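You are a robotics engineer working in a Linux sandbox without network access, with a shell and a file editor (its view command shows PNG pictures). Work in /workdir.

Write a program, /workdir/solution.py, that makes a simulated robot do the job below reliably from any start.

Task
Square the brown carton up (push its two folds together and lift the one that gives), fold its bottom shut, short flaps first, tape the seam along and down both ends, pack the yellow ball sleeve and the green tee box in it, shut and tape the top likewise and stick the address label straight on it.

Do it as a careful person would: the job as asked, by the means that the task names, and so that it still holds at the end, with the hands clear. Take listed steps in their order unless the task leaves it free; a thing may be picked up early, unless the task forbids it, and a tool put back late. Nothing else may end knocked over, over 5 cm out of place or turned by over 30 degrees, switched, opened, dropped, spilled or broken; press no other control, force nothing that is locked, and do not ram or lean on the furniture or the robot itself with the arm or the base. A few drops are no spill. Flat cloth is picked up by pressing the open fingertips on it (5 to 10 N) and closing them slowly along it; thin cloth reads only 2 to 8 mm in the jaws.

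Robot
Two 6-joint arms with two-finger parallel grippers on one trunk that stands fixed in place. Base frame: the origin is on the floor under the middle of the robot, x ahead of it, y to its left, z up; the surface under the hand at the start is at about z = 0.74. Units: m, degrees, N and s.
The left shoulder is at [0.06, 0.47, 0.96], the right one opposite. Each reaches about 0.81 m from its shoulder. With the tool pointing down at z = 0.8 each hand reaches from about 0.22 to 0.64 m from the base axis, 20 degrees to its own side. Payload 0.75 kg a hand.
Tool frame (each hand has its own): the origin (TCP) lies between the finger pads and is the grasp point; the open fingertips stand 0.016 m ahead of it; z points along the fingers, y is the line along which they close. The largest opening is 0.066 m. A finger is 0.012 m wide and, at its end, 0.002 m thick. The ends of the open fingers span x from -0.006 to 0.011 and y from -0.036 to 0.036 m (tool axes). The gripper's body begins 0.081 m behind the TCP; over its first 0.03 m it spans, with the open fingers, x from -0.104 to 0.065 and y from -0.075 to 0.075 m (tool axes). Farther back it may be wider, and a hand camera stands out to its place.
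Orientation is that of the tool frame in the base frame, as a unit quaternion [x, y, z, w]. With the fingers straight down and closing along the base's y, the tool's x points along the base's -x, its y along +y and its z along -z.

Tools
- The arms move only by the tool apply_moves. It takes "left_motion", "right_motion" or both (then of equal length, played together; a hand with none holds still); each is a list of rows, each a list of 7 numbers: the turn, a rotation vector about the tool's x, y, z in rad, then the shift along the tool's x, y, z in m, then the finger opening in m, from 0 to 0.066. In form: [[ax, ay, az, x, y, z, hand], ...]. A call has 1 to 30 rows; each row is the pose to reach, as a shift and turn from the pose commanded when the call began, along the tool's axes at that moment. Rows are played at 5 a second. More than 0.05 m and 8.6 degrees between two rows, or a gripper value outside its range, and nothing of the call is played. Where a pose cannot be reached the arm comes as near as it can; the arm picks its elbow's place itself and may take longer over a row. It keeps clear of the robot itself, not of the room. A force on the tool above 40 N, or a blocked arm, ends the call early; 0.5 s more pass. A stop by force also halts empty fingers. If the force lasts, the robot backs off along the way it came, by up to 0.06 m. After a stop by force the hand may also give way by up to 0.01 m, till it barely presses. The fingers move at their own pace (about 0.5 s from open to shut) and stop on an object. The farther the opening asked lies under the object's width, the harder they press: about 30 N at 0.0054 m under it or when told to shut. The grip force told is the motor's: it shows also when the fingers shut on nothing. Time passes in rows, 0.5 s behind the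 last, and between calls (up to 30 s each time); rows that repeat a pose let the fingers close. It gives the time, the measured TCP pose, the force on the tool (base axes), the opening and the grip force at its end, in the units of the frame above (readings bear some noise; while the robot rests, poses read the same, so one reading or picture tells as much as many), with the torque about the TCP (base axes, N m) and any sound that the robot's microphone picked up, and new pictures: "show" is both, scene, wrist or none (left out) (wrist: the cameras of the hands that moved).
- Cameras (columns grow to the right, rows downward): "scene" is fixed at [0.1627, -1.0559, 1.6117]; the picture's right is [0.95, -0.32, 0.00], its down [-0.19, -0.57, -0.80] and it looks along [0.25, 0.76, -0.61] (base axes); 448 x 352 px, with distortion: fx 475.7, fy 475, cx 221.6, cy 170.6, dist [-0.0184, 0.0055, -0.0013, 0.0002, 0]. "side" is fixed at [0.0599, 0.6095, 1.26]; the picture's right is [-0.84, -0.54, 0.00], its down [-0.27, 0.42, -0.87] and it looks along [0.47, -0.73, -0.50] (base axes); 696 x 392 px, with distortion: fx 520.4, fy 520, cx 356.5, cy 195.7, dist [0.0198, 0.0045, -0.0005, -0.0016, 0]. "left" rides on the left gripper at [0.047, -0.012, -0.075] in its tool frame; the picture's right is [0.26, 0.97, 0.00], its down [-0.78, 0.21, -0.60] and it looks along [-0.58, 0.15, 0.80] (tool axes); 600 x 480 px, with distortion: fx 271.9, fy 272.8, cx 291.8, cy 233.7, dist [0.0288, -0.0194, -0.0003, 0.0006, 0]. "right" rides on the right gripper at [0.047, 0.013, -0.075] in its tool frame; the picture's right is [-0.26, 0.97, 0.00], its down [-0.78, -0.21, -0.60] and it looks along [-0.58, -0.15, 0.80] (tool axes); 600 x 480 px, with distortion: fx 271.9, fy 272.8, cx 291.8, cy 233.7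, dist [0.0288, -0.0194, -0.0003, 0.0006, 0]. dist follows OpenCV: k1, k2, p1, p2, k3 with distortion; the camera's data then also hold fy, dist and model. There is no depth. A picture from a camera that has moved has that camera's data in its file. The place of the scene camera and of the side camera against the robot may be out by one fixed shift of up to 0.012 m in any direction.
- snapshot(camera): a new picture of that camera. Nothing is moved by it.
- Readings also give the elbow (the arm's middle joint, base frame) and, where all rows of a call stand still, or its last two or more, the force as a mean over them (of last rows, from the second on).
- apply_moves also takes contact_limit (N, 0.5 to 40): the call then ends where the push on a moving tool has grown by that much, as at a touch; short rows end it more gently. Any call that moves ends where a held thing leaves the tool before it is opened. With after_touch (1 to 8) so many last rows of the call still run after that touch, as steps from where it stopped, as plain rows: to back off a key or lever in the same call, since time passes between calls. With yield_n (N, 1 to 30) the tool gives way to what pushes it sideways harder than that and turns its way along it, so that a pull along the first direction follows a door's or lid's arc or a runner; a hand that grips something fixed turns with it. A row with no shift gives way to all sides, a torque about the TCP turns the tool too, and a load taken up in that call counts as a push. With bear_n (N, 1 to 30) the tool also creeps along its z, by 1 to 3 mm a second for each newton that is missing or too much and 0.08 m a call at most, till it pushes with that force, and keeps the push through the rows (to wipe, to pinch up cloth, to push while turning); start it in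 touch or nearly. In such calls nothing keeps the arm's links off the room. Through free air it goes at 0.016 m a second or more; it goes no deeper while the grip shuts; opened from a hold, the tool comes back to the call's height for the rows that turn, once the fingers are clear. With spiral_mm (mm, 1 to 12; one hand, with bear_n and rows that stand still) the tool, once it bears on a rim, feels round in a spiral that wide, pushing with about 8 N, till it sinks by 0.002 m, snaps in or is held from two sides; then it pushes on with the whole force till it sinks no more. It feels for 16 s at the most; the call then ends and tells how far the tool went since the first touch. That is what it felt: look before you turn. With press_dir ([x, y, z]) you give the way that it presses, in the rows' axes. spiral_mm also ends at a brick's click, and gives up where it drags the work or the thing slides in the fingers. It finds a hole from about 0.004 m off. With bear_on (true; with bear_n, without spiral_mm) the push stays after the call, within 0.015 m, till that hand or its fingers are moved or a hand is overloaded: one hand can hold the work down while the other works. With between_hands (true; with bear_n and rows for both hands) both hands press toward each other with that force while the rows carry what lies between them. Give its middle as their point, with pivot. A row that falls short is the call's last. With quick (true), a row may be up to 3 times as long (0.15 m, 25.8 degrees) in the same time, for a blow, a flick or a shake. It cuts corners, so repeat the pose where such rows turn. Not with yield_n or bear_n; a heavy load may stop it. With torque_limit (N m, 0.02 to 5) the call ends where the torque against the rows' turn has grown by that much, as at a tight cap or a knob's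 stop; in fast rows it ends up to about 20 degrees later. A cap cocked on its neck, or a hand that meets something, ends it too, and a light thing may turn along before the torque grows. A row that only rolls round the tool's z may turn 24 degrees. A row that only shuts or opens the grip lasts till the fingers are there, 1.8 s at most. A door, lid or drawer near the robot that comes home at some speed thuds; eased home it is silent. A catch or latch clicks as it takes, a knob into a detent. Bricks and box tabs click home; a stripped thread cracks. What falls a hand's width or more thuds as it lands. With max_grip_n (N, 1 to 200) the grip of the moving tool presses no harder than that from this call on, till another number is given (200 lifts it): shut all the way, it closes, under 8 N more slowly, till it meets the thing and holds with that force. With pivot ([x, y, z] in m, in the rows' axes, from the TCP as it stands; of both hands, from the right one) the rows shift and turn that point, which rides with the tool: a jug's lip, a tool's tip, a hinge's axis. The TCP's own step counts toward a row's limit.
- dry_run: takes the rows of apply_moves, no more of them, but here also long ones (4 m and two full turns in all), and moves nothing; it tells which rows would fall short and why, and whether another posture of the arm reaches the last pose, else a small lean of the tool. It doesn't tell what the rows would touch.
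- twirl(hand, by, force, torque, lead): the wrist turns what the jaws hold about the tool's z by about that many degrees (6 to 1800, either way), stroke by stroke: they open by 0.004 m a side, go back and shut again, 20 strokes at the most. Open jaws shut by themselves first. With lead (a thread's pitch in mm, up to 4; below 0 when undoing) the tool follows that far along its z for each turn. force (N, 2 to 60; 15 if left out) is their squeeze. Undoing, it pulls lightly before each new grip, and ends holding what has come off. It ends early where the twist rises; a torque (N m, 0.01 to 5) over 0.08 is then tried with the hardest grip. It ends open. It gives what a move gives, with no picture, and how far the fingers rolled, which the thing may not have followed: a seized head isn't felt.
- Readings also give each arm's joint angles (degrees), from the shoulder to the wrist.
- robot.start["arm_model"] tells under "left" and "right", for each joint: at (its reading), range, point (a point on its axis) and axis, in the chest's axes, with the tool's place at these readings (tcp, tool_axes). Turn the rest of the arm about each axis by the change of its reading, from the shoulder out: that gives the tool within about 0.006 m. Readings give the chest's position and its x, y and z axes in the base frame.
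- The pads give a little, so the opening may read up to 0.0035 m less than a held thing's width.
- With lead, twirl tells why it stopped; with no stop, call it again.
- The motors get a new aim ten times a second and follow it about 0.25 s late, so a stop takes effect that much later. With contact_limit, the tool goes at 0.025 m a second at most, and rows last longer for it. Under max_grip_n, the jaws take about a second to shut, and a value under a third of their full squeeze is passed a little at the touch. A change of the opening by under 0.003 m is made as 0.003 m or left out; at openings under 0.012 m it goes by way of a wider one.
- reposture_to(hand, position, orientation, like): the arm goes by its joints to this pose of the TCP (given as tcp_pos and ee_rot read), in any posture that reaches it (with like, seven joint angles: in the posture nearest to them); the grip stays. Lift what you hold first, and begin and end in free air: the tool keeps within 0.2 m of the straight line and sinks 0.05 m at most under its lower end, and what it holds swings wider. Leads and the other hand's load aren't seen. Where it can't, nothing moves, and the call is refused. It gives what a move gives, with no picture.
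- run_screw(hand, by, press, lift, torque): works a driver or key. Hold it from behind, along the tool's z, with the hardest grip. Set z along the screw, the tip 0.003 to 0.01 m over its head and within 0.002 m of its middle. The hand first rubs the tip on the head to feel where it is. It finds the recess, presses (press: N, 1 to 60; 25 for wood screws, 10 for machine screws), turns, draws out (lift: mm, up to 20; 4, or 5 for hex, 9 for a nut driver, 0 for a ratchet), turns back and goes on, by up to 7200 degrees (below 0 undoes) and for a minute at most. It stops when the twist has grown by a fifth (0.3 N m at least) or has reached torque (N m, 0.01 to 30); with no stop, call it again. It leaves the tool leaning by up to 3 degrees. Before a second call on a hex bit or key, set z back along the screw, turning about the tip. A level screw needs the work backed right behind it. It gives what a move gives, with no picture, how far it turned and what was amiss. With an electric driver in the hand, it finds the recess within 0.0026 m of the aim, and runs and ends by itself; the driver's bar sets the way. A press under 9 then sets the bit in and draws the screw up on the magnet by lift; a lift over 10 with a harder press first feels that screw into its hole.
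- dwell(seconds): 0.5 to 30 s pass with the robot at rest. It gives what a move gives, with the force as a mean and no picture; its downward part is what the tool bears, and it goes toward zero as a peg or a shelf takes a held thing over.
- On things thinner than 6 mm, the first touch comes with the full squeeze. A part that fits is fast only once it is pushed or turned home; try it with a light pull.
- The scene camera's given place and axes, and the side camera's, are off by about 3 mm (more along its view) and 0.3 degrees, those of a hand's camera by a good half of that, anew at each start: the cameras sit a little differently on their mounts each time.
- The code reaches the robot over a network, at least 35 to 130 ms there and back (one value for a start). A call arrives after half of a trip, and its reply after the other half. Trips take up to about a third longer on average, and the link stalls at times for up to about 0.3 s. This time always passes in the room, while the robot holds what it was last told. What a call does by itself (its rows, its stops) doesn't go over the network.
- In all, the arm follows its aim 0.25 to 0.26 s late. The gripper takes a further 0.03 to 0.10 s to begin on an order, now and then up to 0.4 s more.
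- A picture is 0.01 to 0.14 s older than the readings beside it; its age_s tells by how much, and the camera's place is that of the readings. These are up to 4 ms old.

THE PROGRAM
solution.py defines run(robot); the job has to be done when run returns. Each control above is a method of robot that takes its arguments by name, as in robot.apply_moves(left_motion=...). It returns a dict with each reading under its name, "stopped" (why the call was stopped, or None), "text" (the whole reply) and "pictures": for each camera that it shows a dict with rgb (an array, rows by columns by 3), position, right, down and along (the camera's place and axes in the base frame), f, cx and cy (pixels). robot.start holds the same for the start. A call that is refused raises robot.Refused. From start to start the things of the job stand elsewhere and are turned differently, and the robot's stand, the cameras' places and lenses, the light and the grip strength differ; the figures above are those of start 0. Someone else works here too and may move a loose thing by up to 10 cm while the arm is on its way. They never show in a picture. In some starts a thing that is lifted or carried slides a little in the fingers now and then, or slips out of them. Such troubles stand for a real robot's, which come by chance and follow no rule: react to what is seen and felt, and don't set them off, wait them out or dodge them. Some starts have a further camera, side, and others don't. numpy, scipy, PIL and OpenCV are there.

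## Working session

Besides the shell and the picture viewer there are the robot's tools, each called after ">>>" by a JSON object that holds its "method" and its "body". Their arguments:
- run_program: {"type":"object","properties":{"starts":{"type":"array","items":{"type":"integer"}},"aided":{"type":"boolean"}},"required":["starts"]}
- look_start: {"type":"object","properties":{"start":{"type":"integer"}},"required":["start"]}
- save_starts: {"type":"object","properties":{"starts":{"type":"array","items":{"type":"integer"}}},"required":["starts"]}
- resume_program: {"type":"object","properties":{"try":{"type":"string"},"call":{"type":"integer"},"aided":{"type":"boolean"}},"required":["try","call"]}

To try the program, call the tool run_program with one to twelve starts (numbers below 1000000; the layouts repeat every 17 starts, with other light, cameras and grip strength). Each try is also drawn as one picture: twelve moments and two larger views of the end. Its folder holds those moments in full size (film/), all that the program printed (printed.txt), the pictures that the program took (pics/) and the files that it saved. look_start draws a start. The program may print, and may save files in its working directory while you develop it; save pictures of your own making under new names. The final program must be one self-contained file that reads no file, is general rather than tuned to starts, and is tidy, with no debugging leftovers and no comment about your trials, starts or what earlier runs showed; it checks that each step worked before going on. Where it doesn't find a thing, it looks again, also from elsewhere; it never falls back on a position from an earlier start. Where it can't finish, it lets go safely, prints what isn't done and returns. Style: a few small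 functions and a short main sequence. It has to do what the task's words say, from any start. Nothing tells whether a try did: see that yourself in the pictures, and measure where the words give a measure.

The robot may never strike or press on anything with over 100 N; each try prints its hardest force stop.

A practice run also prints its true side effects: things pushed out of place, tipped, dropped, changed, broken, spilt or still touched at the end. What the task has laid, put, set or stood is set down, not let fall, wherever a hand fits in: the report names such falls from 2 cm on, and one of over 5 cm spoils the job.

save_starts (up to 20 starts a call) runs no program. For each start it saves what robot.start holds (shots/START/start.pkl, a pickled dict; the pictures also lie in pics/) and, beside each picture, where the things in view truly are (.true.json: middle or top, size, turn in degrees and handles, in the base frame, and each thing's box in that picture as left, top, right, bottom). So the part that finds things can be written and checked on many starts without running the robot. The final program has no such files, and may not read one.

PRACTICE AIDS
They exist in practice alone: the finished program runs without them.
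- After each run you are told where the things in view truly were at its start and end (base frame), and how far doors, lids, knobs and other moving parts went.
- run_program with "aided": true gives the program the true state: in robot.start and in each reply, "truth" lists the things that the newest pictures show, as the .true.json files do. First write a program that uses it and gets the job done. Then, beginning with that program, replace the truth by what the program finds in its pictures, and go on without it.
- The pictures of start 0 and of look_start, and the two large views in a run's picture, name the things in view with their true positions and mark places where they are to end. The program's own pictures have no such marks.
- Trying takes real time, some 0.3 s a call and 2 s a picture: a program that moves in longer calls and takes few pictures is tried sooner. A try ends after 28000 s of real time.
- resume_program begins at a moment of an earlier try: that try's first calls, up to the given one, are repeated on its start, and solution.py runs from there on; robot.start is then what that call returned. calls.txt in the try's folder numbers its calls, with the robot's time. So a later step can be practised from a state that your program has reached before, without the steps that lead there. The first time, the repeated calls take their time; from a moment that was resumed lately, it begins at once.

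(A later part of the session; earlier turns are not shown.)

```bash
cd /workdir/new; sed -n '/^def flipping/,$p' e_steps.py
```

```text
def flipping(carton, place):
    """How to squeeze the carton so as to turn it over about its seam: the way, the holds, the grips and their dislike."""
    turns = np.linspace(0, 180, 7)
    leans = 11 * np.cos(np.radians(np.r_[0, turns, 180]))

    def way():
        over = [swung(place, rot(Y, a)) for a in turns]
        return [carton.T, *[moved(T, 0.195 * Z) for T in over], moved(over[-1], (TOP - 0.002) * Z)]

    def on_wall(side, step, roll, k, off):
        tip = np.array([0, -CARD - off - 0.007 * abs(np.sin(np.radians(leans[step]))), 0])
        return carton.wall(side) @ pose(-0.008 * Z, rot(Y, roll)) @ tool(tip, rot(X, -leans[step]) @ Y, y=k * X)

    holds = partial(on_wall, 0), partial(on_wall, 1)
    return way, holds, list(product(range(-30, 31, 10), (1, -1))), lambda roll, k: abs(roll) / 60


def flip(rig, carton):
    unturned = carton.placed(carton.T)
    squeeze(rig, carton, 10, *flipping(carton, rig.bench))
    carton.become(carton.placed(rig.bench, skew=90.0, upper=np.zeros(4), lower=np.full(4, 90.0), spread=FLAPPING * (np.arange(11) != 6)))
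    seek(rig, carton, rig.arms)
    if taped(rig, unturned.placed(carton.T), ON_SEAM):
        carton.become(unturned.placed(carton.T))
        raise Failed("the taped side is still up")


# ---------------------------------------------------------------- the goods

def picking(thing, along, lean, turn_by, depth=0.016):
    """The path to one of the goods, with the jaws over its long sides."""
    (_, half), = thing.bright
    tip = np.array([along * (half[0] - 0.016), 0, half[2] - depth])
    return from_above(thing.T @ pose(R=rot(Z, turn_by)) @ tool(tip, tilt(X, lean), x=-X))


def pick(arm, thing, grips):
    """Take one of the goods by the best of these grips, and lift it."""
    above, taken = picking(thing, *arm.begin(partial(picking, thing), grips, thing, OPEN,
                                             dislike=lambda along, lean, *_: abs(lean) / 200 + abs(along) / 2))
    across = 2 * thing.bright[0][1][1]
    arm.grasp(taken, 15, across - 0.006, across + 0.002)
    arm.take(thing)
    arm.move(above, step=0.015)


def unfit(rig, thing, T):
    """How badly this place suits one of the goods while the carton is worked on."""
    boxes = carried(T, thing.parts())
    (x, y, _), reach = corners(boxes).T, np.linalg.norm((T[:3, 3] - SHOULDER["left"])[:2])
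    return (lacking(gap(boxes, rig.work_room), 0.02) ** 0.5 + 2 * lacking(gap(boxes, rig.boxes(thing)), 0.04)
            + lacking(gap(boxes, carton_room(rig.packing_place)), 0.08)
            + lacking(min(x.min() - rig.near_edge, rig.left_end - y.max()), 0.012)
            + lacking(min(0.62 - reach, reach - 0.34), 0.05) ** 0.5)


PARKING = list(product((-0.5, 0, 0.5), range(-45, 46, 15), (0, 180), (0.02,)))


def effort(arm, thing, grips=PARKING):
    return arm.choose(partial(picking, thing), grips, thing)[0]


def park(rig, thing):
    """Move one of the goods out of the way; where the left hand cannot reach it, the right one passes it on."""
    places = [(pose(p, rot(Z, a)),) for a in range(0, 360, 45)
              for p in grid(np.arange(0.25, 0.64, 0.03), np.arange(-0.02, 0.5, 0.03), thing.T[2, 3])]
    for arm in rig.arms[::-1] if effort(rig.left, thing) > effort(rig.right, thing) + 2 else [rig.left]:
        if unfit(rig, thing, thing.T) > 0.3:
            pick(arm, thing, PARKING)
            _, place, _ = arm.choose(lambda T: from_above(T @ inv(arm.in_hand)), places,
                                     dislike=lambda T: 4 * unfit(rig, thing, T) + np.abs(T[:2, 3] - [0.5, 0.4]) @ [1, 3])
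            put_down(arm, *place or [arm.origin])
            rig.locate(thing)
            if arm is rig.right:
                arm.watch(rig.carton)
    if unfit(rig, thing, thing.T) > 1.5:
        raise Failed(f"the {thing.name} is still in the way")


def is_in(carton, thing):
    return np.all(np.abs(at(inv(carton.T), thing.T[:3, 3])) < np.array([LENGTH, WIDTH, HEIGHT]) / 2)


def pack(rig, thing, along, roll, incline):
    """Lay one of the goods across the carton's floor. The hand only fits in leaning, with its fingers near the far wall."""
    arm, carton, floor = rig.left, rig.carton, 0.0055 - HEIGHT / 2

    def inside(x, height, yaw=0.0, rolled=0.0):
        R = rot(Z, yaw) @ rot(Y, -rolled)
        return carton.T @ tool(rot(Z, yaw) @ [0, -0.052, 0] + [x, 0, floor + height], R @ tilt(-Y, 32), x=R @ Y)

    def path(yaw):
        return [inside(0, 0.25, yaw), inside(0, 0.175, yaw), inside(0, 0.165), inside(along, 0.1, 0, roll), inside(along, 0.05, 0, roll)]

    def above_floor():
        return at(inv(carton.T), corners(thing.boxes()))[:, 2].min() - floor

    if is_in(carton, thing):
        return
    grips = [(1, 32 - incline, a) for a in (0, 180)]
    if effort(arm, thing, grips) > 3:
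        park(rig, thing)
    pick(arm, thing, grips)
    yaw, = arm.begin(path, [(50,), (-50,)], carton, boxes=arm.obstacles(carton))
    if rig.strayed(thing) > 0.012:
        raise Failed(f"the {thing.name} has slid in the fingers")
    arm.move(*path(yaw), step=0.015)
    for limit in (7, 12):
        if above_floor() > 0.008:
            arm.shift(-(above_floor() + 0.005) * Z, contact_limit=limit)
    arm.leave(pose(thing.T[:3, 3], axes(Z, x=thing.T[:3, 0])), carton.T[2, 3] + floor)
    arm.jaws(arm.width + 0.011)
    arm.move(inside(along, 0.1, 0, roll), inside(0, 0.15), backed(inside(0, 0.15), 0.08), step=0.015)
    rig.locate(thing, carton, reach=(0.04, 0.03, 0.4))
    if not is_in(carton, thing):
        raise Failed(f"the {thing.name} is not in the carton")


def fill(rig, carton):
    attempt(hold, rig, carton, rig.left, rig.packing_place)
    rig.left.let_go()
    attempt(pack, rig, rig.sleeve, 0.039, 9, 3)
    attempt(pack, rig, rig.tees, -0.023, 0, 12)
    rig.things = [carton, rig.feeder, rig.gun]


# ---------------------------------------------------------------- the label

PINCHED = (0.015 - LABEL[0] / 2) * X


def on_label(sway, k):
    """The tool's pose in the label's frame, with the jaws over the label's free end."""
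    R = rot(Y, 15) @ rot(Z, -sway)
    return tool(PINCHED + 0.018 * np.sin(np.radians(sway)) * Y, R @ X, y=k * R @ Z)


def label_place(carton, arm):
    """On the near long flap, with the label's free end toward the hand that lays it."""
    return carton.T @ pose([0, 0.039, TOP], rot(Z, 90 - 90 * SIGN[arm.side]))


def peeling(feeder, *grip):
    T = feeder.T @ on_label(*grip)
    return [backed(T, 0.05), T, *[moved(T, feeder.T[:3, :3] @ by) for by in ([-0.003, 0, 0.015], [-0.023, 0, 0.045], [-0.05, 0, 0.1])]]


def laying(place, grip, height, ahead=0.0):
    """The tool's pose while it lowers the label to a place, far end first."""
    return place @ pose(PINCHED + [ahead, 0, height], rot(Y, 8)) @ pose(-PINCHED) @ on_label(*grip)


def plan_label(rig, carton, feeder):
    """The hand and the grip that best serve to peel and to lay the label, and where the carton is out of their way."""
    def to_peel(arm, grip, *things):
        with supposing(rig, things=[feeder, rig.gun, *things]):
            return arm.choose(partial(peeling, feeder), [grip], feeder, rig.furniture + rig.boxes(), margin=0.02)[0]

    def to_lay(arm, grip):
        path = [laying(label_place(carton, arm), grip, height) for height in (0.09, 0.005)]
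        return arm.choose(lambda: path, work=carton, boxes=rig.furniture + rig.boxes())[0]

    def labour(arm, grip, aside):
        cost = to_peel(arm, grip, carton.placed(aside)) + to_lay(arm, grip)
        if distance(aside, carton.T) > 0.01:
            cost += 0.3 * arm.other.choose(partial(dragging, carton, aside), touches(0), carton, rig.furniture)[0]
        return cost + distance(aside, carton.T) + lacking(gap(carton.placed(aside).boxes(), rig.boxes(carton)), 0.03)

    plans = []
    for arm in rig.arms:
        grip = min(product(-SIGN[arm.side] * np.arange(-10, 21, 10), (1, -1)), key=lambda grip: to_peel(arm, grip) + to_lay(arm, grip))
        plans += [(arm, grip, moved(carton.T, SIGN[arm.side] * y * Y)) for y in np.arange(0, 0.34, 0.02)]
    return min(plans, key=lambda plan: labour(*plan))


def peel(rig, feeder, arm, grip):
    """Take the label by its free end and peel it off; it then droops from the jaws."""
    arm.begin(partial(peeling, feeder), [grip], feeder, 0.024)
    _, taken, *peeled = peeling(feeder, *grip)
    arm.grasp(taken, 200, -1, 0.003)
    arm.take(Thing("label", WHITE, feeder.bright).placed(feeder.T, floor=None))
    arm.in_hand = arm.in_hand @ pose(PINCHED, rot(Y, 19)) @ pose(-PINCHED)
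    arm.move(*peeled, step=0.005)
    return arm.held


def lay(rig, carton, arm, grip):
    """Lower the label on to its place, allowing for how it is seen to hang in the jaws."""
    label = arm.held
    if not label:
        raise Failed("the label is lost")
    arm.begin(lambda: [laying(label_place(carton, arm), grip, height) for height in (0.09, 0.005)], work=carton)
    arm.move(laying(label_place(carton, arm), grip, 0.045))
    with suppress(Failed):
        rig.locate(label, carton, reach=(0.025, 0.025, 0.2))
    place = label_place(carton, arm)
    off = inv(place) @ label.T
    aimed = place @ inv(pose(off[:3, 3] * [1, 1, 0], rot(Z, bearing(off[:, 0]))))
    arm.move(laying(aimed, grip, 0.045), laying(aimed, grip, 0.025, 0.004), laying(aimed, grip, 0.005), step=0.005)
    arm.leave(place, place[2, 3])


def press_on(rig, label, arm):
    """Hold the label's far half down while the other hand lets go, and press it on from end to end."""
    other, along = arm.other, label.T[:3, 0]

    def pad(x, lean, k):
        return label.T @ tool(np.array([x, 0, 0.003]), tilt(-X, lean), y=k * Y)

    option = arm.begin(lambda *option: from_above(pad(0.03, *option), pad(0, *option)), product((25, 35), (1, -1)), rig.carton,
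                       0.028, look=False)
    offset = arm.press(-6 * Z, pad(0.03, *option))
    with suppress(Failed):
        other.move(*[moved(other.aim, 0.004 * Z)] * 2, grip=0.008)
    other.move(moved(other.aim, -0.03 * along), step=0.004, grip=0.008)
    other.shift(0.05 * (Z - along))
    other.watch(rig.carton)
    for x in np.linspace(0.04, -0.04, 7):
        arm.push = np.zeros(3)
        arm.move(moved(arm.aim, 0.006 * Z), moved(pad(x, *option), offset + 0.006 * Z))
        arm.push = -8 * Z
        arm.move(*[moved(pad(x, *option), offset)] * 2)
    arm.lift_off()
    arm.watch(rig.carton)


def label_carton(rig, carton):
    (arm, grip, aside), place = plan_label(rig, carton, rig.feeder), carton.T
    attempt(slide, rig, carton, aside, arm.other)
    arm.other.watch(carton)
    label = attempt(peel, rig, rig.feeder, arm, grip)
    attempt(slide, rig, carton, place, arm.other, arms=[arm.other])
    arm.other.watch(carton)
    attempt(lay, rig, carton, arm, grip, arms=[arm.other])
    press_on(rig, label, arm.other)
    rig.locate(label, carton)
    if abs(label.T[:3, 0] @ carton.T[:3, 1]) > np.sin(np.radians(8)):
        raise Failed("the label lies askew")


# ---------------------------------------------------------------- where to work

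def turning_room(place):
    return [(place @ pose(0.13 * Z, rot(Z, a)), np.array([0.127, 0.034, 0.13])) for a in range(0, 180, 30)]


def carton_room(place):
    return carried(place, [block([-0.108, -0.078, 0], [0.108, 0.078, 0.18])])


def best_place(rig, fixed, room, wish, weights, labour=lambda place: 0):
    """The place near the wished one where the standing carton has its room(place), stays on the table and is easy to work on."""
    def cost(place):
        return (lacking(gap(room(place), fixed), 0.025) + lacking(place[0, 3] - rig.near_edge - 0.07, 0.035)
                + np.abs(place[:2, 3] - wish) @ weights)

    places = [standing(*wish + shift[:2]) for shift in grid(np.arange(-0.12, 0.1, 0.01), np.arange(-0.1, 0.04, 0.01))]
    return min(sorted(places, key=cost)[:36], key=lambda place: cost(place) + labour(place))


def flipping_cost(rig, place):
    """What it takes to turn the carton over here, also if it should stand a little farther out."""
    carton = rig.carton.placed(moved(place, 0.006 * X), skew=90.0, upper=np.full(4, 90.0))
    return squeezing_cost(rig, *flipping(carton, moved(place, 0.006 * X)))


def squaring_room(rig, flat):
    """What the flat carton sweeps on its way to where it lies, and what it sweeps as it is squared there."""
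    way = [pose(blend(rig.carton.T, flat.T, drawn)[:3, 3], blend(rig.carton.T, flat.T, swung_by)[:3, :3])
           for drawn, swung_by in ((0.3, 0), (0.6, 0.3), (1, 0.5))]
    return ([box for T in way for box in flat.placed(T).boxes()],
            [box for skew in (flat.skew, 90, 135) for box in flat.skewed(skew).boxes()])


def squaring_cost(rig, place):
    flat, fixed = rig.carton.placed(place, skew=2.0), rig.furniture[1:] + rig.boxes()
    cost = sum(lacking(gap(boxes, fixed), 0.02) for boxes in squaring_room(rig, flat))
    cost += lacking(min(at(place, [x, 0, 0.04])[0] for x in (-0.2, 0.2)) - rig.near_edge, 0.02)
    cost += angle(place, rig.carton.T) / 100 + distance(place, rig.bench)
    cost += sum(lacking(LONGEST_LEVER - lever(flat, side), 0.04) for side in SIDES)
    for arm, skew, path, options in (
            (rig.left, 45, lambda k: [at_low_fold(flat, 0.012, 0, 0, k)], [(-1,), (1,)]),
            (rig.left, 90, lambda: [on_upper_wall(flat, 90, "left")], [()]),
            (rig.right, 90, lambda: [at_high_fold(flat, skew, 0.012) for skew in (0, 45, 90)], [()]),
            (rig.right, 135, lambda: [on_upper_wall(flat, skew, "right") for skew in (80, 135)], [()]),
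            (rig.right, 80, partial(carrying, flat.skewed(80), rig.standing_place), CARRYING[:10])):
        if cost > 4:
            return np.inf
        cost += arm.choose(path, options, boxes=fixed + flat.skewed(skew).boxes(), margin=0.02)[0]
    return cost


def plan_places(rig):
    """Choose where the carton is folded and taped, stood up, squared, and packed, and what room all that takes."""
    fixed = rig.furniture[1:] + rig.feeder.boxes() + rig.gun.boxes()
    rig.gun_place = rig.gun.T
    places = [pose(p, rot(Z, a) @ axes(-X, x=Y)) for a in range(-20, 41, 10)
              for p in grid(np.arange(0.32, 0.52, 0.02), np.arange(-0.32, -0.09, 0.025))]
    with supposing(rig, things=[rig.feeder, rig.gun]):
        rig.bench = best_place(rig, fixed, turning_room, np.array([0.41, -0.04]), (2, 4), partial(flipping_cost, rig))
        rig.standing_place = moved(rig.bench, -0.04 * Y)
        rig.squaring_place = min(places, key=partial(squaring_cost, rig))
    rig.packing_place = best_place(rig, fixed, carton_room, np.array([rig.bench[0, 3], 0.03]), (2, 12))
    flat = rig.carton.placed(rig.squaring_place)
    rig.work_room = (turning_room(rig.bench) + carton_room(rig.packing_place) + sum(squaring_room(rig, flat), [])
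                     + carried(rig.bench, [block([0, -0.06, 0], [0.32, 0.06, 0.1])])
                     + carried(flat.T @ flat.wall(2), [block([-0.25, 0, -0.06], [0, 0.1, 0.06])]))


def clear_bench(rig, _):
    plan_places(rig)
    for thing in sorted((rig.sleeve, rig.tees), key=partial(effort, rig.left)):
        attempt(park, rig, thing)
    rig.left.watch(rig.carton)
```

```bash
cd /workdir/new; ls; wc -l [a-f]_*.py; awk 'length>130 {print FILENAME":"FNR":"$0}' [a-f]_*.py; cat f_main.py; cat /tmp/e.py; cat sub.py
```

```text
a_geom.py
b_vision.py
build.sh
c_motion.py
d_things.py
e_steps.py
ed.py
f_main.py
h.py
lay.py
layouts.pkl
mk.py
mock.py
mock0.py
off.py
peek.py
pl.py
rough.pkl
rp.py
sub.py
t1.py
t10.py
t11.py
t12.py
t13.py
t14.py
t15.py
t16.py
t17.py
t18.py
t19.py
t2.py
t3.py
t4.py
t5.py
t6.py
t7.py
t8.py
t9.py
x1.py
x2.py
x3.py
   279 a_geom.py
   214 b_vision.py
   363 c_motion.py
   348 d_things.py
  1037 e_steps.py
    34 f_main.py
  2275 total
b_vision.py:176:    keep = (ahead != behind) & np.isinf(view.hits(boxes + carried(thing.T, thing.vague), pixels + 4 * out)) & view.sees(points, others)
c_motion.py:133:            reply = self.rig.robot.reposture_to(hand=self.side, position=T[:3, 3].tolist(), like=np.insert(np.degrees(q), 2, 0).tolist(),
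d_things.py:138:        handle, head = block([-0.1515, -0.0275, -0.014], [-0.027, -0.0075, 0.013]), block([0.06, -0.063, -0.029], [0.154, -0.044, 0.029])
d_things.py:139:        tape, plate = (pose([0.099, -0.01, 0], rot(Z, -48)), np.array([0.057, 0.017, 0.027])), block([-0.039, -0.045, -0.029], [0.08, 0.016, -0.025])
d_things.py:145:        return [whole if self.T[2, 2] > -0.5 else (RUST, carried(self.T, [block([0, 0.018, -0.024], [0.07, 0.05, 0.022])])), handle]
d_things.py:187:        change = search([view.without(others if reach[0] > 0.2 else []) for view in views], guess.patches(), guess.T[:3, 3], reach)
e_steps.py:38:    for thing.T, *how in [(last, 80, 0.15), (last, 40, 0.3), (last, 110, 0.4)] + [(pose(spot, last[:3, :3]), 40, 0.21) for spot in spots]:
e_steps.py:67:    T = tool(np.r_[at(thing.T, [x, 0, z])[:2], corners(thing.looks())[:, 2].max()], tilt(heading(toward), lean), x=-heading(toward))
e_steps.py:110:        return touches(x, [z for z in (-0.03, 0.03, 0.08) if min(at(T, [x, 0, z])[0] for T in (carton.T, stop)) > rig.near_edge + 0.015])
e_steps.py:238:    return [backed(carton.T @ taken, 0.06), carton.T @ taken, halfway @ hold, moved(goal, 0.045 * Z) @ hold, down, backed(down, 0.06)]
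e_steps.py:343:    option = arm.begin(lambda *option: pushing(option, folds(1), 0.045) + pushing(option, folds(5)), product((18, 24), (15, 30), (1, -1)),
e_steps.py:480:        return from_above(gun.T @ held, *[moved(gun.placed(T).T, 0.002 * Z) @ held for T in steps(gun.T, [goals[rank]], 0.05, 12)])
e_steps.py:509:    lean, place = arm.begin(lowering, product((-50, -35, -20), [gun.placed(pose(middle, rot(Z, a)), floor=TABLE).T for a in (0, -30, 30)]))
e_steps.py:549:        return [gun.T @ on_handle(glance) @ pose([0.035, 0, -0.153]), moved(gun.T @ on_handle(lean), 0.1 * Z), gun.T @ on_handle(lean)]
e_steps.py:577:    spots = [(pose(p, R),) for z in (0.305, 0.35, 0.41) for p in grid(rig.near_edge + np.arange(0.1, 0.3, 0.05), (y - 0.12, y - 0.17), TABLE + z)]
e_steps.py:578:    onward = [hand(WALL, TAPE_START, 8), hand(WALL, TAPE_START, 8, 18), hand(WALL, 0.012), hand(TAPE_END, 0.012), hand(TAPE_END, 0.11, -25)]
e_steps.py:579:    return rig.right.begin(lambda T: [T, *onward], spots, carton, look=False, dislike=lambda T: 2 * (T[2, 3] - T[0, 3]) + T[1, 3])[0]
e_steps.py:649:    chosen = [arm.begin(lambda *grip: squeezing(way(), hold, *grip), grips, carton, OPEN, boxes=arm.obstacles(carton), dislike=dislike)
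e_steps.py:680:    stops = [moved(swung(goal, rot(Z, -rest)), shift) for rest in (70, 90) for shift in grid((0, -0.025, -0.05), (-0.03, 0, 0.03), 0)]
e_steps.py:743:    carton.become(carton.placed(rig.bench, skew=90.0, upper=np.zeros(4), lower=np.full(4, 90.0), spread=FLAPPING * (np.arange(11) != 6)))
e_steps.py:816:        return [inside(0, 0.25, yaw), inside(0, 0.175, yaw), inside(0, 0.165), inside(along, 0.1, 0, roll), inside(along, 0.05, 0, roll)]
e_steps.py:868:    return [backed(T, 0.05), T, *[moved(T, feeder.T[:3, :3] @ by) for by in ([-0.003, 0, 0.015], [-0.023, 0, 0.045], [-0.05, 0, 0.1])]]
e_steps.py:894:        grip = min(product(-SIGN[arm.side] * np.arange(-10, 21, 10), (1, -1)), key=lambda grip: to_peel(arm, grip) + to_lay(arm, grip))


# ---------------------------------------------------------------- the job

JOB = [("clear the bench", clear_bench),
       ("square the carton", partial(attempt, square)),
       ("stand it up", partial(attempt, stand_up)),
       ("shut its bottom", shut),
       ("tape its bottom", tape),
       ("turn it over", partial(attempt, flip)),
       ("pack it", fill),
       ("shut its top", shut),
       ("tape its top", tape),
       ("stick the label on", label_carton)]


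def find_things(rig):
    for _ in range(2):
        with suppress(Failed):
            return look_round(rig)
    look_round(rig)


def run(robot):
    rig, done = Rig(robot), 0
    try:
        find_things(rig)
        for _, step in JOB:
            step(rig, rig.carton)
            done += 1
    except (Failed, robot.Refused) as why:
        print(f"Stopped, as {why}. Not done: {', '.join(what for what, _ in JOB[done:])}.")
        for arm in rig.arms:
            withdraw(arm)
import sys; sys.path.insert(0,'/workdir/new')
from sub import *
import re
cut('c_motion.py','    def in_view(self','    def locate(self','')
sub('c_motion.py','''            if not (work and look and self.rig.in_view(work)):
                return option
            if self.rig.locate(work) < 0.015:
''','''            if not (work and look):
                return option
            if (self.rig.strayed if work is self.rig.just_found else self.rig.locate)(work) < 0.015:
''')
sub('c_motion.py','self.furniture, self.things = FURNITURE, []','self.furniture, self.things, self.just_found = FURNITURE, [], None')
sub('c_motion.py','''        return np.linalg.norm(corners(things[0].boxes()) - before, axis=1).max()
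''','''        self.just_found = None
        return np.linalg.norm(corners(things[0].boxes()) - before, axis=1).max()

    def strayed(self, *things):
        """The same, for things that the cameras may be unable to make out from where they are."""
        try:
            return self.locate(*things)
        except Failed:
            return 0.0
''')
cut('e_steps.py','def strayed(','def attempt(','')
s=open('e_steps.py').read(); s=s.replace('strayed(rig, ','rig.strayed('); open('e_steps.py','w').write(s)
sub('e_steps.py','''                look(60, 0.1)
            return
''','''                look(60, 0.1)
            rig.just_found = thing
            return
''')
sub('e_steps.py','''        arm.lift_off()
    rig.locate(thing, reach=(0.05, 0.05, 0.4))
''','''        arm.lift_off()
''')
sub('e_steps.py','''        else:
            return
    raise Failed("the carton does not slide''','''        else:
            return
        rig.locate(carton, reach=(0.05, 0.05, 0.4))
    raise Failed("the carton does not slide''')
sub('h.py','''    if not hasattr(objs["rig"], "gun_place")''','''    objs["rig"].just_found = getattr(objs["rig"], "just_found", None)
    if not hasattr(objs["rig"], "gun_place")''')
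"""sub(file, old, new) for quick edits."""
def sub(f, old, new):
    s = open(f).read()
    assert s.count(old) == 1, (s.count(old), old)
    open(f, 'w').write(s.replace(old, new))
def cut(f, start, end, new):
    s = open(f).read()
    assert s.count(start) == 1, (s.count(start), start)
    a = s.index(start); b = s.index(end, a)
    open(f, 'w').write(s[:a] + new + s[b:])
```

```bash
cd /workdir/new; sed -n 1,480p e_steps.py
```

```text
# ---------------------------------------------------------------- setting down, and trying again

def from_above(*path):
    return [moved(path[0], 0.06 * Z), *path]


def put_down(arm, place):
    """Set down what the hand holds, and let go."""
    hand = place @ pose(inv(arm.in_hand)[:3, 3], arm.taken.T)
    hanging = TABLE - corners(carried(hand @ arm.in_hand, arm.held.parts()))[:, 2].min()
    arm.begin(lambda: [moved(hand, max(0.11, hanging + 0.04) * Z), hand], margin=0.004)
    arm.move(moved(hand, 0.012 * Z), step=0.012)
    arm.leave(place)
    arm.move(moved(hand, 0.002 * Z), step=0.003)
    arm.jaws(min(arm.width + 0.025, OPEN))
    arm.shift(0.07 * Z, step=0.015)


def withdraw(arm):
    """Put back what the hand holds, and get it clear of whatever it touches."""
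    arm.push = np.zeros(3)
    for _ in range(3):
        with suppress(Failed):
            return put_down(arm, arm.origin) if arm.held else arm.let_go(np.clip(arm.width + 0.015 * (not arm.grip), 0.035, OPEN))


def seek(rig, thing, arms):
    """Look for a thing with these hands, if need be from other sides and all over the table."""
    def look(around, reach):
        for arm in arms:
            arm.watch(thing, around + RANDOM.uniform(-25, 25))
        return rig.locate(thing, reach=(reach, reach, thing.tumble), guises=thing.guises())

    last = thing.T
    spots = sorted(grid((0.35, 0.55), np.arange(-0.65, 0.4, 0.25), last[2, 3]), key=lambda spot: distance(pose(spot), last))
    for thing.T, *how in [(last, 80, 0.15), (last, 40, 0.3), (last, 110, 0.4)] + [(pose(spot, last[:3, :3]), 40, 0.21) for spot in spots]:
        with suppress(Failed):
            if look(*how) > 0.12:
                look(60, 0.1)
            rig.just_found = thing
            return
    thing.T = last
    raise Failed(f"the {thing.name} is lost")


def attempt(step, rig, thing, *more, arms=None):
    """Do a step on a thing; where that fails, get the hands clear, look again and begin the step anew."""
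    for _ in range(6):
        try:
            return step(rig, thing, *more)
        except Failed as why:
            print(f"Beginning a step anew, as {why}.")
        for arm in arms or rig.arms:
            withdraw(arm)
            if arm.held:
                raise Failed(f"the {arm.held.name} cannot be put down")
        seek(rig, thing, arms or rig.arms)
        for arm in arms or rig.arms:
            arm.watch(rig.carton)
    return step(rig, thing, *more)


def dragging(thing, goal, x, z, lean, toward):
    """The path of a hand whose fingertips press on a thing's top, over the spot x, z, and draw it to a pose."""
    T = tool(np.r_[at(thing.T, [x, 0, z])[:2], corners(thing.looks())[:, 2].max()], tilt(heading(toward), lean), x=-heading(toward))
    return from_above(T, goal @ inv(thing.T) @ T)


def touches(x, zs=(0,)):
    return list(product([x], zs, (0, 15, 30), range(-180, 180, 45)))


def drag(rig, thing, goal, spots, width):
    """Draw a thing toward a pose, with each of the hands on the best of its spots.

    The fingertips of a single hand draw best apart and side by side; those of two hands are shut, so that it can turn.
    Chance has a say in the choice, so that fingertips that slip are set on another way the next time."""
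    def dislike(_, z, lean, toward):
        return z + lean / 60 + RANDOM.uniform(0, 0.2) + 3 * (width > 0) * abs(heading(toward + 90) @ (goal - thing.T)[:3, 3])

    path, ends = partial(dragging, thing, goal), []
    for arm, option in [(arm, arm.begin(path, spots[arm], thing, width, dislike=dislike)) for arm in spots]:
        _, start, end = path(*option)
        ends.append(moved(end, arm.press(-7 * Z, start)))
        arm.push = arm.push + 3 * (end - start)[:3, 3] / max(distance(start, end), 0.02)
    rig.together(ends, arms=spots, step=0.01)
    thing.T = goal
    for arm in spots:
        arm.lift_off()


def brushing(rig, start, end):
    """A cost for how close the carton comes to other things on its way between two poses."""
    way = [box for s in np.linspace(0.2, 1, 5) for box in rig.carton.placed(blend(start, end, s)).boxes()]
    return lacking(gap(way, rig.furniture[1:] + rig.boxes(rig.carton)), 0.025)


def next_stop(rig, start, goal):
    """Where to draw the carton next on its way to a pose, round what is in the way."""
    direct = blend(start, goal, 0.1 / max(distance(start, goal), 0.1))
    stops = [pose(start[:3, 3] + rot(Z, a) @ (direct - start)[:3, 3], direct[:3, :3]) for a in range(-60, 61, 15)]
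    return min(stops, key=lambda stop: distance(stop, goal) / 0.05 + max(brushing(rig, start, stop), brushing(rig, goal, goal)))


def slide(rig, carton, goal, hand):
    """Bring the carton to a pose. One hand only draws it along; it takes both to turn it, as it lies flat."""
    def over_table(x):
        return touches(x, [z for z in (-0.03, 0.03, 0.08) if min(at(T, [x, 0, z])[0] for T in (carton.T, stop)) > rig.near_edge + 0.015])

    goal = carton.placed(goal).T
    for _ in range(8):
        stop = next_stop(rig, carton.T, goal)
        ends = {arm: over_table(-0.14 * SIGN[arm.side]) for arm in rig.arms}
        if carton.skew < 10 and angle(carton.T, goal) > 6 and all(
                arm.choose(partial(dragging, carton, stop), ends[arm], carton)[0] < 1 for arm in ends):
            drag(rig, carton, stop, ends, 0)
        elif distance(carton.T, goal) > 0.015:
            hand.other.watch(carton)
            stop = next_stop(rig, carton.T, pose(goal[:3, 3], carton.T[:3, :3]))
            drag(rig, carton, stop, {hand: touches(0)}, OPEN)
        else:
            return
        rig.locate(carton, reach=(0.05, 0.05, 0.4))
    raise Failed("the carton does not slide into place")


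# ---------------------------------------------------------------- squaring the carton

def fold(skew):
    """Where the fold that gives is, in the frame of the wall that lies on the table."""
    return LENGTH / 2 * X + WIDTH * heading(skew)


def on_lying(carton, tip, lean, x, sway=0.0):
    """A tool pose given in the frame of the wall that lies on the table: x toward the fold that gives, y up."""
    return carton.T @ carton.wall(2) @ pose(tip, rot(Y, sway)) @ tool(np.zeros(3), rot(Z, lean) @ -Y, x=x)


def at_low_fold(carton, off, along, sway, k):
    return on_lying(carton, np.array([-LENGTH / 2 - 0.001 - off, -CARD, along]), 45, k * Z, sway)


LOW_FOLD = list(product((0, -0.015, 0.015), (0, -20, 20), (-1, 1)))


def at_high_fold(carton, skew, off=0.0):
    return on_lying(carton, fold(skew) + [0.005 + off, 0.001, 0], -38, X)


def on_upper_wall(carton, skew, side):
    along, lean = {"left": (0.16, 35), "right": (0.04, -17)}[side]
    return on_lying(carton, fold(skew) + [-along, 0.005, 0], lean, SIGN[side] * X)


LONGEST_LEVER = 0.46


def lever(carton, side):
    """The lever that a push along the flat carton has on a shoulder; a long one makes the arm give way too far."""
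    return abs(np.cross(carton.T[:3, 3] - SHOULDER[side], carton.T[:3, 0])[2])


def push_folds(rig, carton):
    """Push the two folds together and lift the one that gives, till the walls stand upright."""
    left, right = rig.arms
    first = carton.skew if carton.skew > 5 else 0

    def tips(skew, off=0.0, up=0.0):
        return moved(at_low_fold(carton, off, *spot), low + up * Z), moved(at_high_fold(carton, skew, off), high + up * Z)

    def push(force, skew, rows=2):
        right.push = force * foot @ unit(-LENGTH / 2 * X - fold(skew) - 0.05 * Y * (skew > 20))
        left.push = -right.push * [1, 1, 0] - 3 * Z
        rig.together(*[tips(skew)] * rows, step=0.005 if skew < 40 else 0.01)
        if skew < 15 and distance(left.tcp, right.tcp) < distance(*tips(skew)) - 0.03:
            raise Failed("the fingertips slid over a fold")

    spot = left.begin(lambda *spot: from_above(at_low_fold(carton, 0.012, *spot)), LOW_FOLD, carton, 0.0, margin=0.005,
                      dislike=lambda along, sway, _: 20 * abs(along) + abs(sway) / 50)
    right.begin(lambda: from_above(at_high_fold(carton, first, 0.012), at_high_fold(carton, 90)), work=carton, width=OPEN)
    foot, low = (carton.T @ carton.wall(2))[:3, :3], left.press(-4 * Z, at_low_fold(carton, 0.012, *spot))
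    high = RANDOM.uniform(-0.001, 0.0005) * Z + (-0.002 * Z if first else right.press(-4 * Z, at_high_fold(carton, 0, 0.012)))
    left.push = right.push = np.zeros(3)
    rig.together(tips(first, 0.012, 0.002), step=0.01)  # leaning fingertips would jam if they slid on the table
    rig.together(tips(first, 0, 0.002), step=0.005)
    push(0, first)
    hardest = RANDOM.uniform(17, 21) * min(1, LONGEST_LEVER / max(lever(carton, side) for side in SIDES))
    push(hardest if first < 20 else 8, first, 5)
    for skew in [first, first + 3] + [skew for skew in (10, 20, 40, 60, 75, 88) if skew > first + 6]:
        push(np.interp(skew, (20, 40, 75, 88), (hardest, 12, 10, 6)), skew)
    carton.become(carton.skewed(91))
    carton.spread = RACKING
    left.push, right.push = np.zeros(3), -2 * foot[:, 0] - 6 * Z
    rig.together(*[(left.aim, moved(right.aim, -0.003 * Z))] * 3)
    left.shift(0.015 * Z - 0.02 * foot[:, 0], step=0.005)
    with suppress(Failed):
        left.shift(0.15 * Z - 0.02 * foot[:, 0])


def overbend(rig, carton):
    """While the left hand keeps the walls up, the right one takes over and bends them on, for they spring back."""
    left, right = rig.arms

    def top(side, skew=None):
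        return on_upper_wall(carton, skew or carton.skew, side)

    left.begin(lambda: from_above(top("left")), work=carton, width=OPEN)
    if carton.skew < 75:
        raise Failed("the fold did not give")
    left.press(-10 * Z, top("left"))
    right.push = np.zeros(3)
    right.move(moved(right.aim, 0.015 * Z), moved(top("right"), 0.015 * Z), step=0.008)
    offset = right.press(-10 * Z, top("right"))
    left.lift_off()
    left.watch(carton, 100)
    for skew in (100, 110, 120, 130, 134):
        right.push = carton.T[:3, 0] - np.interp(skew, (100, 120), (10, 3)) * Z
        right.move(moved(top("right", skew), offset), step=0.01)
    right.push = np.zeros(3)
    right.move(*[moved(top("right", skew), offset) for skew in range(130, 75, -5)], step=0.01)
    carton.become(carton.skewed(80))
    right.lift_off()


def over_edge(x, lean, k):
    """The tool's pose in a flap's frame, with the jaws over the flap's end."""
    return tool(np.array([x, -CARD / 2, FLAP - 0.028]), rot(Y, lean) @ -Z, y=k * Y)


def carrying(carton, place, pitch, lean, k):
    """The path of the hand that takes the lying carton by its topmost flap and sets it down at a place."""
    goal, hold = carton.placed(place).T, carton.crease(3) @ over_edge(0, lean, k)
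    taken, halfway = swung(hold, rot(X, pitch)), blend(carton.T, goal, 0.4)
    halfway[2, 3] = TABLE + 0.19
    down = moved(goal, 0.001 * Z) @ (hold if goal[2, 2] > 0.9 else taken)
    return [backed(carton.T @ taken, 0.06), carton.T @ taken, halfway @ hold, moved(goal, 0.045 * Z) @ hold, down, backed(down, 0.06)]


CARRYING = list(product((22, 35), (-10, -20, -35, -50, -65), (1, -1)))


def carry(rig, carton, place):
    arm, path = rig.right, partial(carrying, carton, place)
    rig.left.watch(carton.placed(rig.bench), 100)
    _, taken, *rest, _ = path(*arm.begin(path, CARRYING, carton, 0.04, margin=0.02,
                                         dislike=lambda pitch, lean, k: pitch / 30 + abs(lean + 20) / 100))
    arm.grasp(taken, 22, 0.001, 0.02)
    arm.take(carton)
    arm.move(*rest, step=0.012)
    arm.leave(place)
    arm.let_go(0.05)


def awkward(rig, carton):
    """Whether the half open carton is much harder to square where it lies than at its place."""
    with supposing(rig, things=[thing for thing in rig.things if thing is not carton]):
        return squaring_cost(rig, carton.skewed(2.0).T) > squaring_cost(rig, rig.squaring_place) + 1.5


def square(rig, carton):
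    carton.spread = SLIDING if carton.skew < 10 else RACKING
    if carton.skew < 10:
        slide(rig, carton, rig.squaring_place, rig.right)
    elif awkward(rig, carton):
        carry(rig, carton, carton.placed(moved(rig.squaring_place, 0.02 * X), skew=2.0).skewed(carton.skew).T)
    push_folds(rig, carton)
    overbend(rig, carton)
    rig.locate(carton)
    if carton.skew < 65:
        raise Failed("the carton fell flat again")


def stand_up(rig, carton):
    if carton.T[2, 2] < 0.9:
        if carton.skew < 65:
            square(rig, carton)
        carry(rig, carton, rig.standing_place)
    carton.spread = FLAPPING


# ---------------------------------------------------------------- folding the flaps

def beside(rig, arm, side):
    """What the hand has to keep clear of while it works on a flap."""
    return arm.obstacles(rig.carton) + carried(rig.carton.T, rig.carton.parts(but=side))


def take_flap(arm, T):
    arm.grasp(T, 22, 0.001, 0.012)


def hold(rig, carton, arm, place):
    """Take the near long flap and slide the carton to a place.

    Once the carton has a floor, and so cannot tip or rack, the flap is also leant out of the short flaps' way."""
    def path(lean, k):
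        hand = over_edge(0.07 * SIGN[arm.side], lean * SIGN[arm.side], k)
        there = carton.placed(place).flap(2, -6 if carton.lower.any() else None)
        return [backed(carton.flap(2) @ hand, 0.06), carton.flap(2) @ hand, there @ hand]

    option = arm.begin(path, product((15, 30, 45, 60), (1, -1)), carton, 0.035, dislike=lambda lean, k: ((lean - 35) / 60) ** 2)
    _, start, end = path(*option)
    take_flap(arm, start)
    arm.move(moved(end, 0.002 * Z), end, step=0.01)
    carton.T, carton.upper[2] = carton.placed(place).T, -2


def crease_short(rig, carton):
    """Break the right short flap's crease by bending it in the jaws, or else a push on it would rack the walls."""
    arm = rig.right

    def bent(x, lean, k, folds):
        return [moved(carton.flap(1, a), 0.002 * Z) @ over_edge(x, lean, k) for a in folds]

    def path(x, lean, k, to):
        poses = bent(x, lean, k, np.linspace(carton.upper[1], to, 4))
        return [backed(poses[0], 0.06), *poses]

    *grip, to = arm.begin(path, product((-0.035, 0, 0.035), range(-45, 46, 15), (1, -1), (30, 36, 42, 48)), carton, 0.035,
                          boxes=beside(rig, arm, 1), dislike=lambda x, lean, k, to: (lean / 90) ** 2 - to / 25)
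    take_flap(arm, path(*grip, to)[1])
    arm.move(*bent(*grip, np.r_[np.linspace(carton.upper[1], to, 12), np.linspace(to, 20, 5)]))
    carton.upper[1] = 20
    arm.let_go()


def push_short(rig, carton, side, to):
    """Push a short flap over with the shut fingertips; gives the way back.

    They push near its end and close to the wall that is held, for there they rack the walls the least."""
    arm, near = rig.arms[side], 1 - 2 * side

    def pushing(option, folds, off=0.0):
        sway, lean, k = option
        tips = [rot(X, -a) @ [0.056 * near, -CARD - 0.002 - off, 0.063] for a in folds]
        return [carton.skewed(90).flap(side, 0) @ tool(tip, rot(Y, -near * sway) @ tilt(Y, lean), x=k * X) for tip in tips]

    def folds(count):
        return np.linspace(min(carton.upper[side], 30), to, count)

    option = arm.begin(lambda *option: pushing(option, folds(1), 0.045) + pushing(option, folds(5)), product((18, 24), (15, 30), (1, -1)),
                       carton, 0.0, boxes=beside(rig, arm, side), dislike=lambda sway, lean, k: sway / 100)
    arm.move(*pushing(option, folds(1), 0.012))
    arm.move(*pushing(option, folds(28)), step=0.005)
    carton.become(carton.skewed(90))
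    carton.upper[side] = 90
    return pushing(option, np.linspace(to, 50, 8)) + pushing(option, [40], 0.04)


def pinch_short(rig, carton):
    """Pinch the right short flap down against its wall, so that it springs back no further than shut.

    The flap draws the finger on it inward, so the hand bears outward on the way down."""
    arm = rig.right

    def path(x, sway, k):
        return [carton.flap(1, 0) @ tool(np.array([x, y, z]), rot(Y, -sway) @ -Z, x=k * X)
                for y, z in ((0.018, 0.07), (0.016, 0.038), (0.005, 0.008), (0.006, -0.026), (0, -0.026))]

    *down, wide, narrow = path(*arm.begin(path, product((0.015, 0.03, 0.04, 0.05), (10, 20, 30), (1, -1)), carton, OPEN,
                                          look=False, boxes=beside(rig, arm, 1), margin=0.02))
    arm.move(*down, wide, step=0.008)
    if arm.tcp[2, 3] > wide[2, 3] + 0.018:
        raise Failed("a finger is caught on the wall")
    with suppress(Failed):  # the flap's end slips along the pad, which the robot may take for a loss
        arm.move(*[blend(wide, narrow, s) for s in (0.25, 0.5, 0.75)], grip=[0.055, 0.045, 0.035])
    with suppress(Failed):
        arm.move(narrow, narrow, grip=0.009)
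    with suppress(Failed):
        arm.jaws(0, 10)
    doubled = 1.5 * CARD < arm.width < 4 * CARD
    with suppress(Failed):
        arm.move(*[blend(narrow, wide, s) for s in (0.5, 1, 1)], grip=[0.04, 0.055, 0.055])
    arm.move(wide, down[0], grip=0.055)
    carton.upper[1] = 90 if doubled else 10
    if not doubled:
        raise Failed("the short flap has not gone down")


def bend_long(rig, carton, side, back_to):
    """The right hand takes a long flap by its side edge, bends it over and eases it back a way; it keeps hold."""
    arm, end = rig.right, 1 if side == 2 else -1

    def bent(lean, k, folds):
        hand = tool(np.array([end * (LENGTH / 2 - 0.023), -CARD / 2, 0.06]), rot(Y, end * lean) @ -Z, y=k * Y)
        return [carton.flap(side, a) @ hand for a in folds]

    def path(*grip):
        poses = bent(*grip, np.linspace(carton.upper[side], 78, 4))
        return [backed(poses[0], 0.06), *poses]

    grip = arm.begin(path, product((60, 75, 90, 105), (1, -1)), carton, 0.035, boxes=beside(rig, arm, side),
                     dislike=lambda lean, k: ((lean - 90) / 60) ** 2)
    take_flap(arm, path(*grip)[1])
    if side == 2:
        carton.T = carton.placed(rig.bench).T
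        arm.move(path(*grip)[1], step=0.01)
    arm.move(*bent(*grip, np.r_[np.linspace(carton.upper[side], 78, 16), np.linspace(78, back_to, 6)]))
    carton.upper[side] = back_to - 3


def on_flaps(rig, carton, way):
    """Bring the left hand over the seam; gives its poses on a way of places across and above the seam."""
    def path(lean, k):
        return [carton.T @ tool(np.array([0.065, y, TOP + z]), tilt(-X, lean), y=k * Y) for y, z in way]

    return path(*rig.left.begin(path, product((30, 40, 45), (1, -1)), carton, OPEN, dislike=lambda lean, k: -lean / 100))


def press_flaps(rig, carton, T):
    rig.left.press(-12 * Z, T)
    rig.left.jaws(0.036)
    if rig.left.press(-16 * Z, T)[2] > 0.012:
        raise Failed("the flaps do not lie flat")
    carton.upper[:] = 90


def shut_right(rig, carton):
    """Fold the right short flap in, while the left hand holds the carton."""
    if not carton.lower.any() and carton.upper[1] < 12:
        crease_short(rig, carton)
    hold(rig, carton, rig.left, rig.bench)
    rig.right.move(*push_short(rig, carton, 1, 110), step=0.01)
    carton.upper[1] = 56
    pinch_short(rig, carton)


def shut_left(rig, carton):
    """Fold the left short flap in, and the far long flap over it, which then keeps it from coming up."""
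    hold(rig, carton, rig.right, rig.bench)
    rig.left.let_go()
    way_back = push_short(rig, carton, 0, 99)
    rig.right.let_go()
    bend_long(rig, carton, 3, 33)
    rig.right.let_go()
    rig.left.move(*way_back, step=0.01)
    rig.left.watch(carton)


def shut_long(rig, carton):
    """Fold the near long flap over, and press both long flaps down with the left hand, which stays there."""
    bend_long(rig, carton, 2, 62)
    _, *over, half, flat = on_flaps(rig, carton, ((-0.027, 0.097), (-0.027, 0.055), (-0.004, 0.044), (0.002, 0.025), (0, 0.002)))
    rig.left.move(*over, step=0.008)
    rig.left.push = -6 * Z
    rig.left.move(half, step=0.004)
    rig.right.let_go(0.025)
    press_flaps(rig, carton, flat)


def shut(rig, carton):
    for step in (shut_right, shut_left, shut_long):
        attempt(step, rig, carton)


# ---------------------------------------------------------------- taping

def on_handle(lean):
    """The tool's pose in the gun's frame, with the jaws over the front of the handle."""
    return pose([-0.055, -0.018, -0.003], axes(tilt(X, lean), y=Y))


TIPPED = inv(moved(on_handle(38), [-0.006, 0, -0.002]))
HANDLE_MIDDLE, HANDLE_END = np.array([-0.075, -0.018, 0]), np.array([-0.13, -0.018, 0])
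FROM_ABOVE = list(product(range(-45, 46, 15), (1, -1)))


def over_handle(T, spot, lean, k):
    """The tool's pose with the jaws over a spot of the gun's handle, whichever way up the gun lies at T."""
    level = min(T[:3, 1], T[:3, 2], key=lambda axis: abs(axis[2]))
    return pose(at(T, spot), rot(level, lean) @ axes(-Z, y=k * level))


def lead(rig, gun, *goals):
    """Take the lying gun by its handle and lead it, without lifting it, to the first of these poses that it can get to."""
    def path(lean, k, rank):
        held = inv(gun.T) @ over_handle(gun.T, HANDLE_MIDDLE, lean, k)
        return from_above(gun.T @ held, *[moved(gun.placed(T).T, 0.002 * Z) @ held for T in steps(gun.T, [goals[rank]], 0.05, 12)])
```

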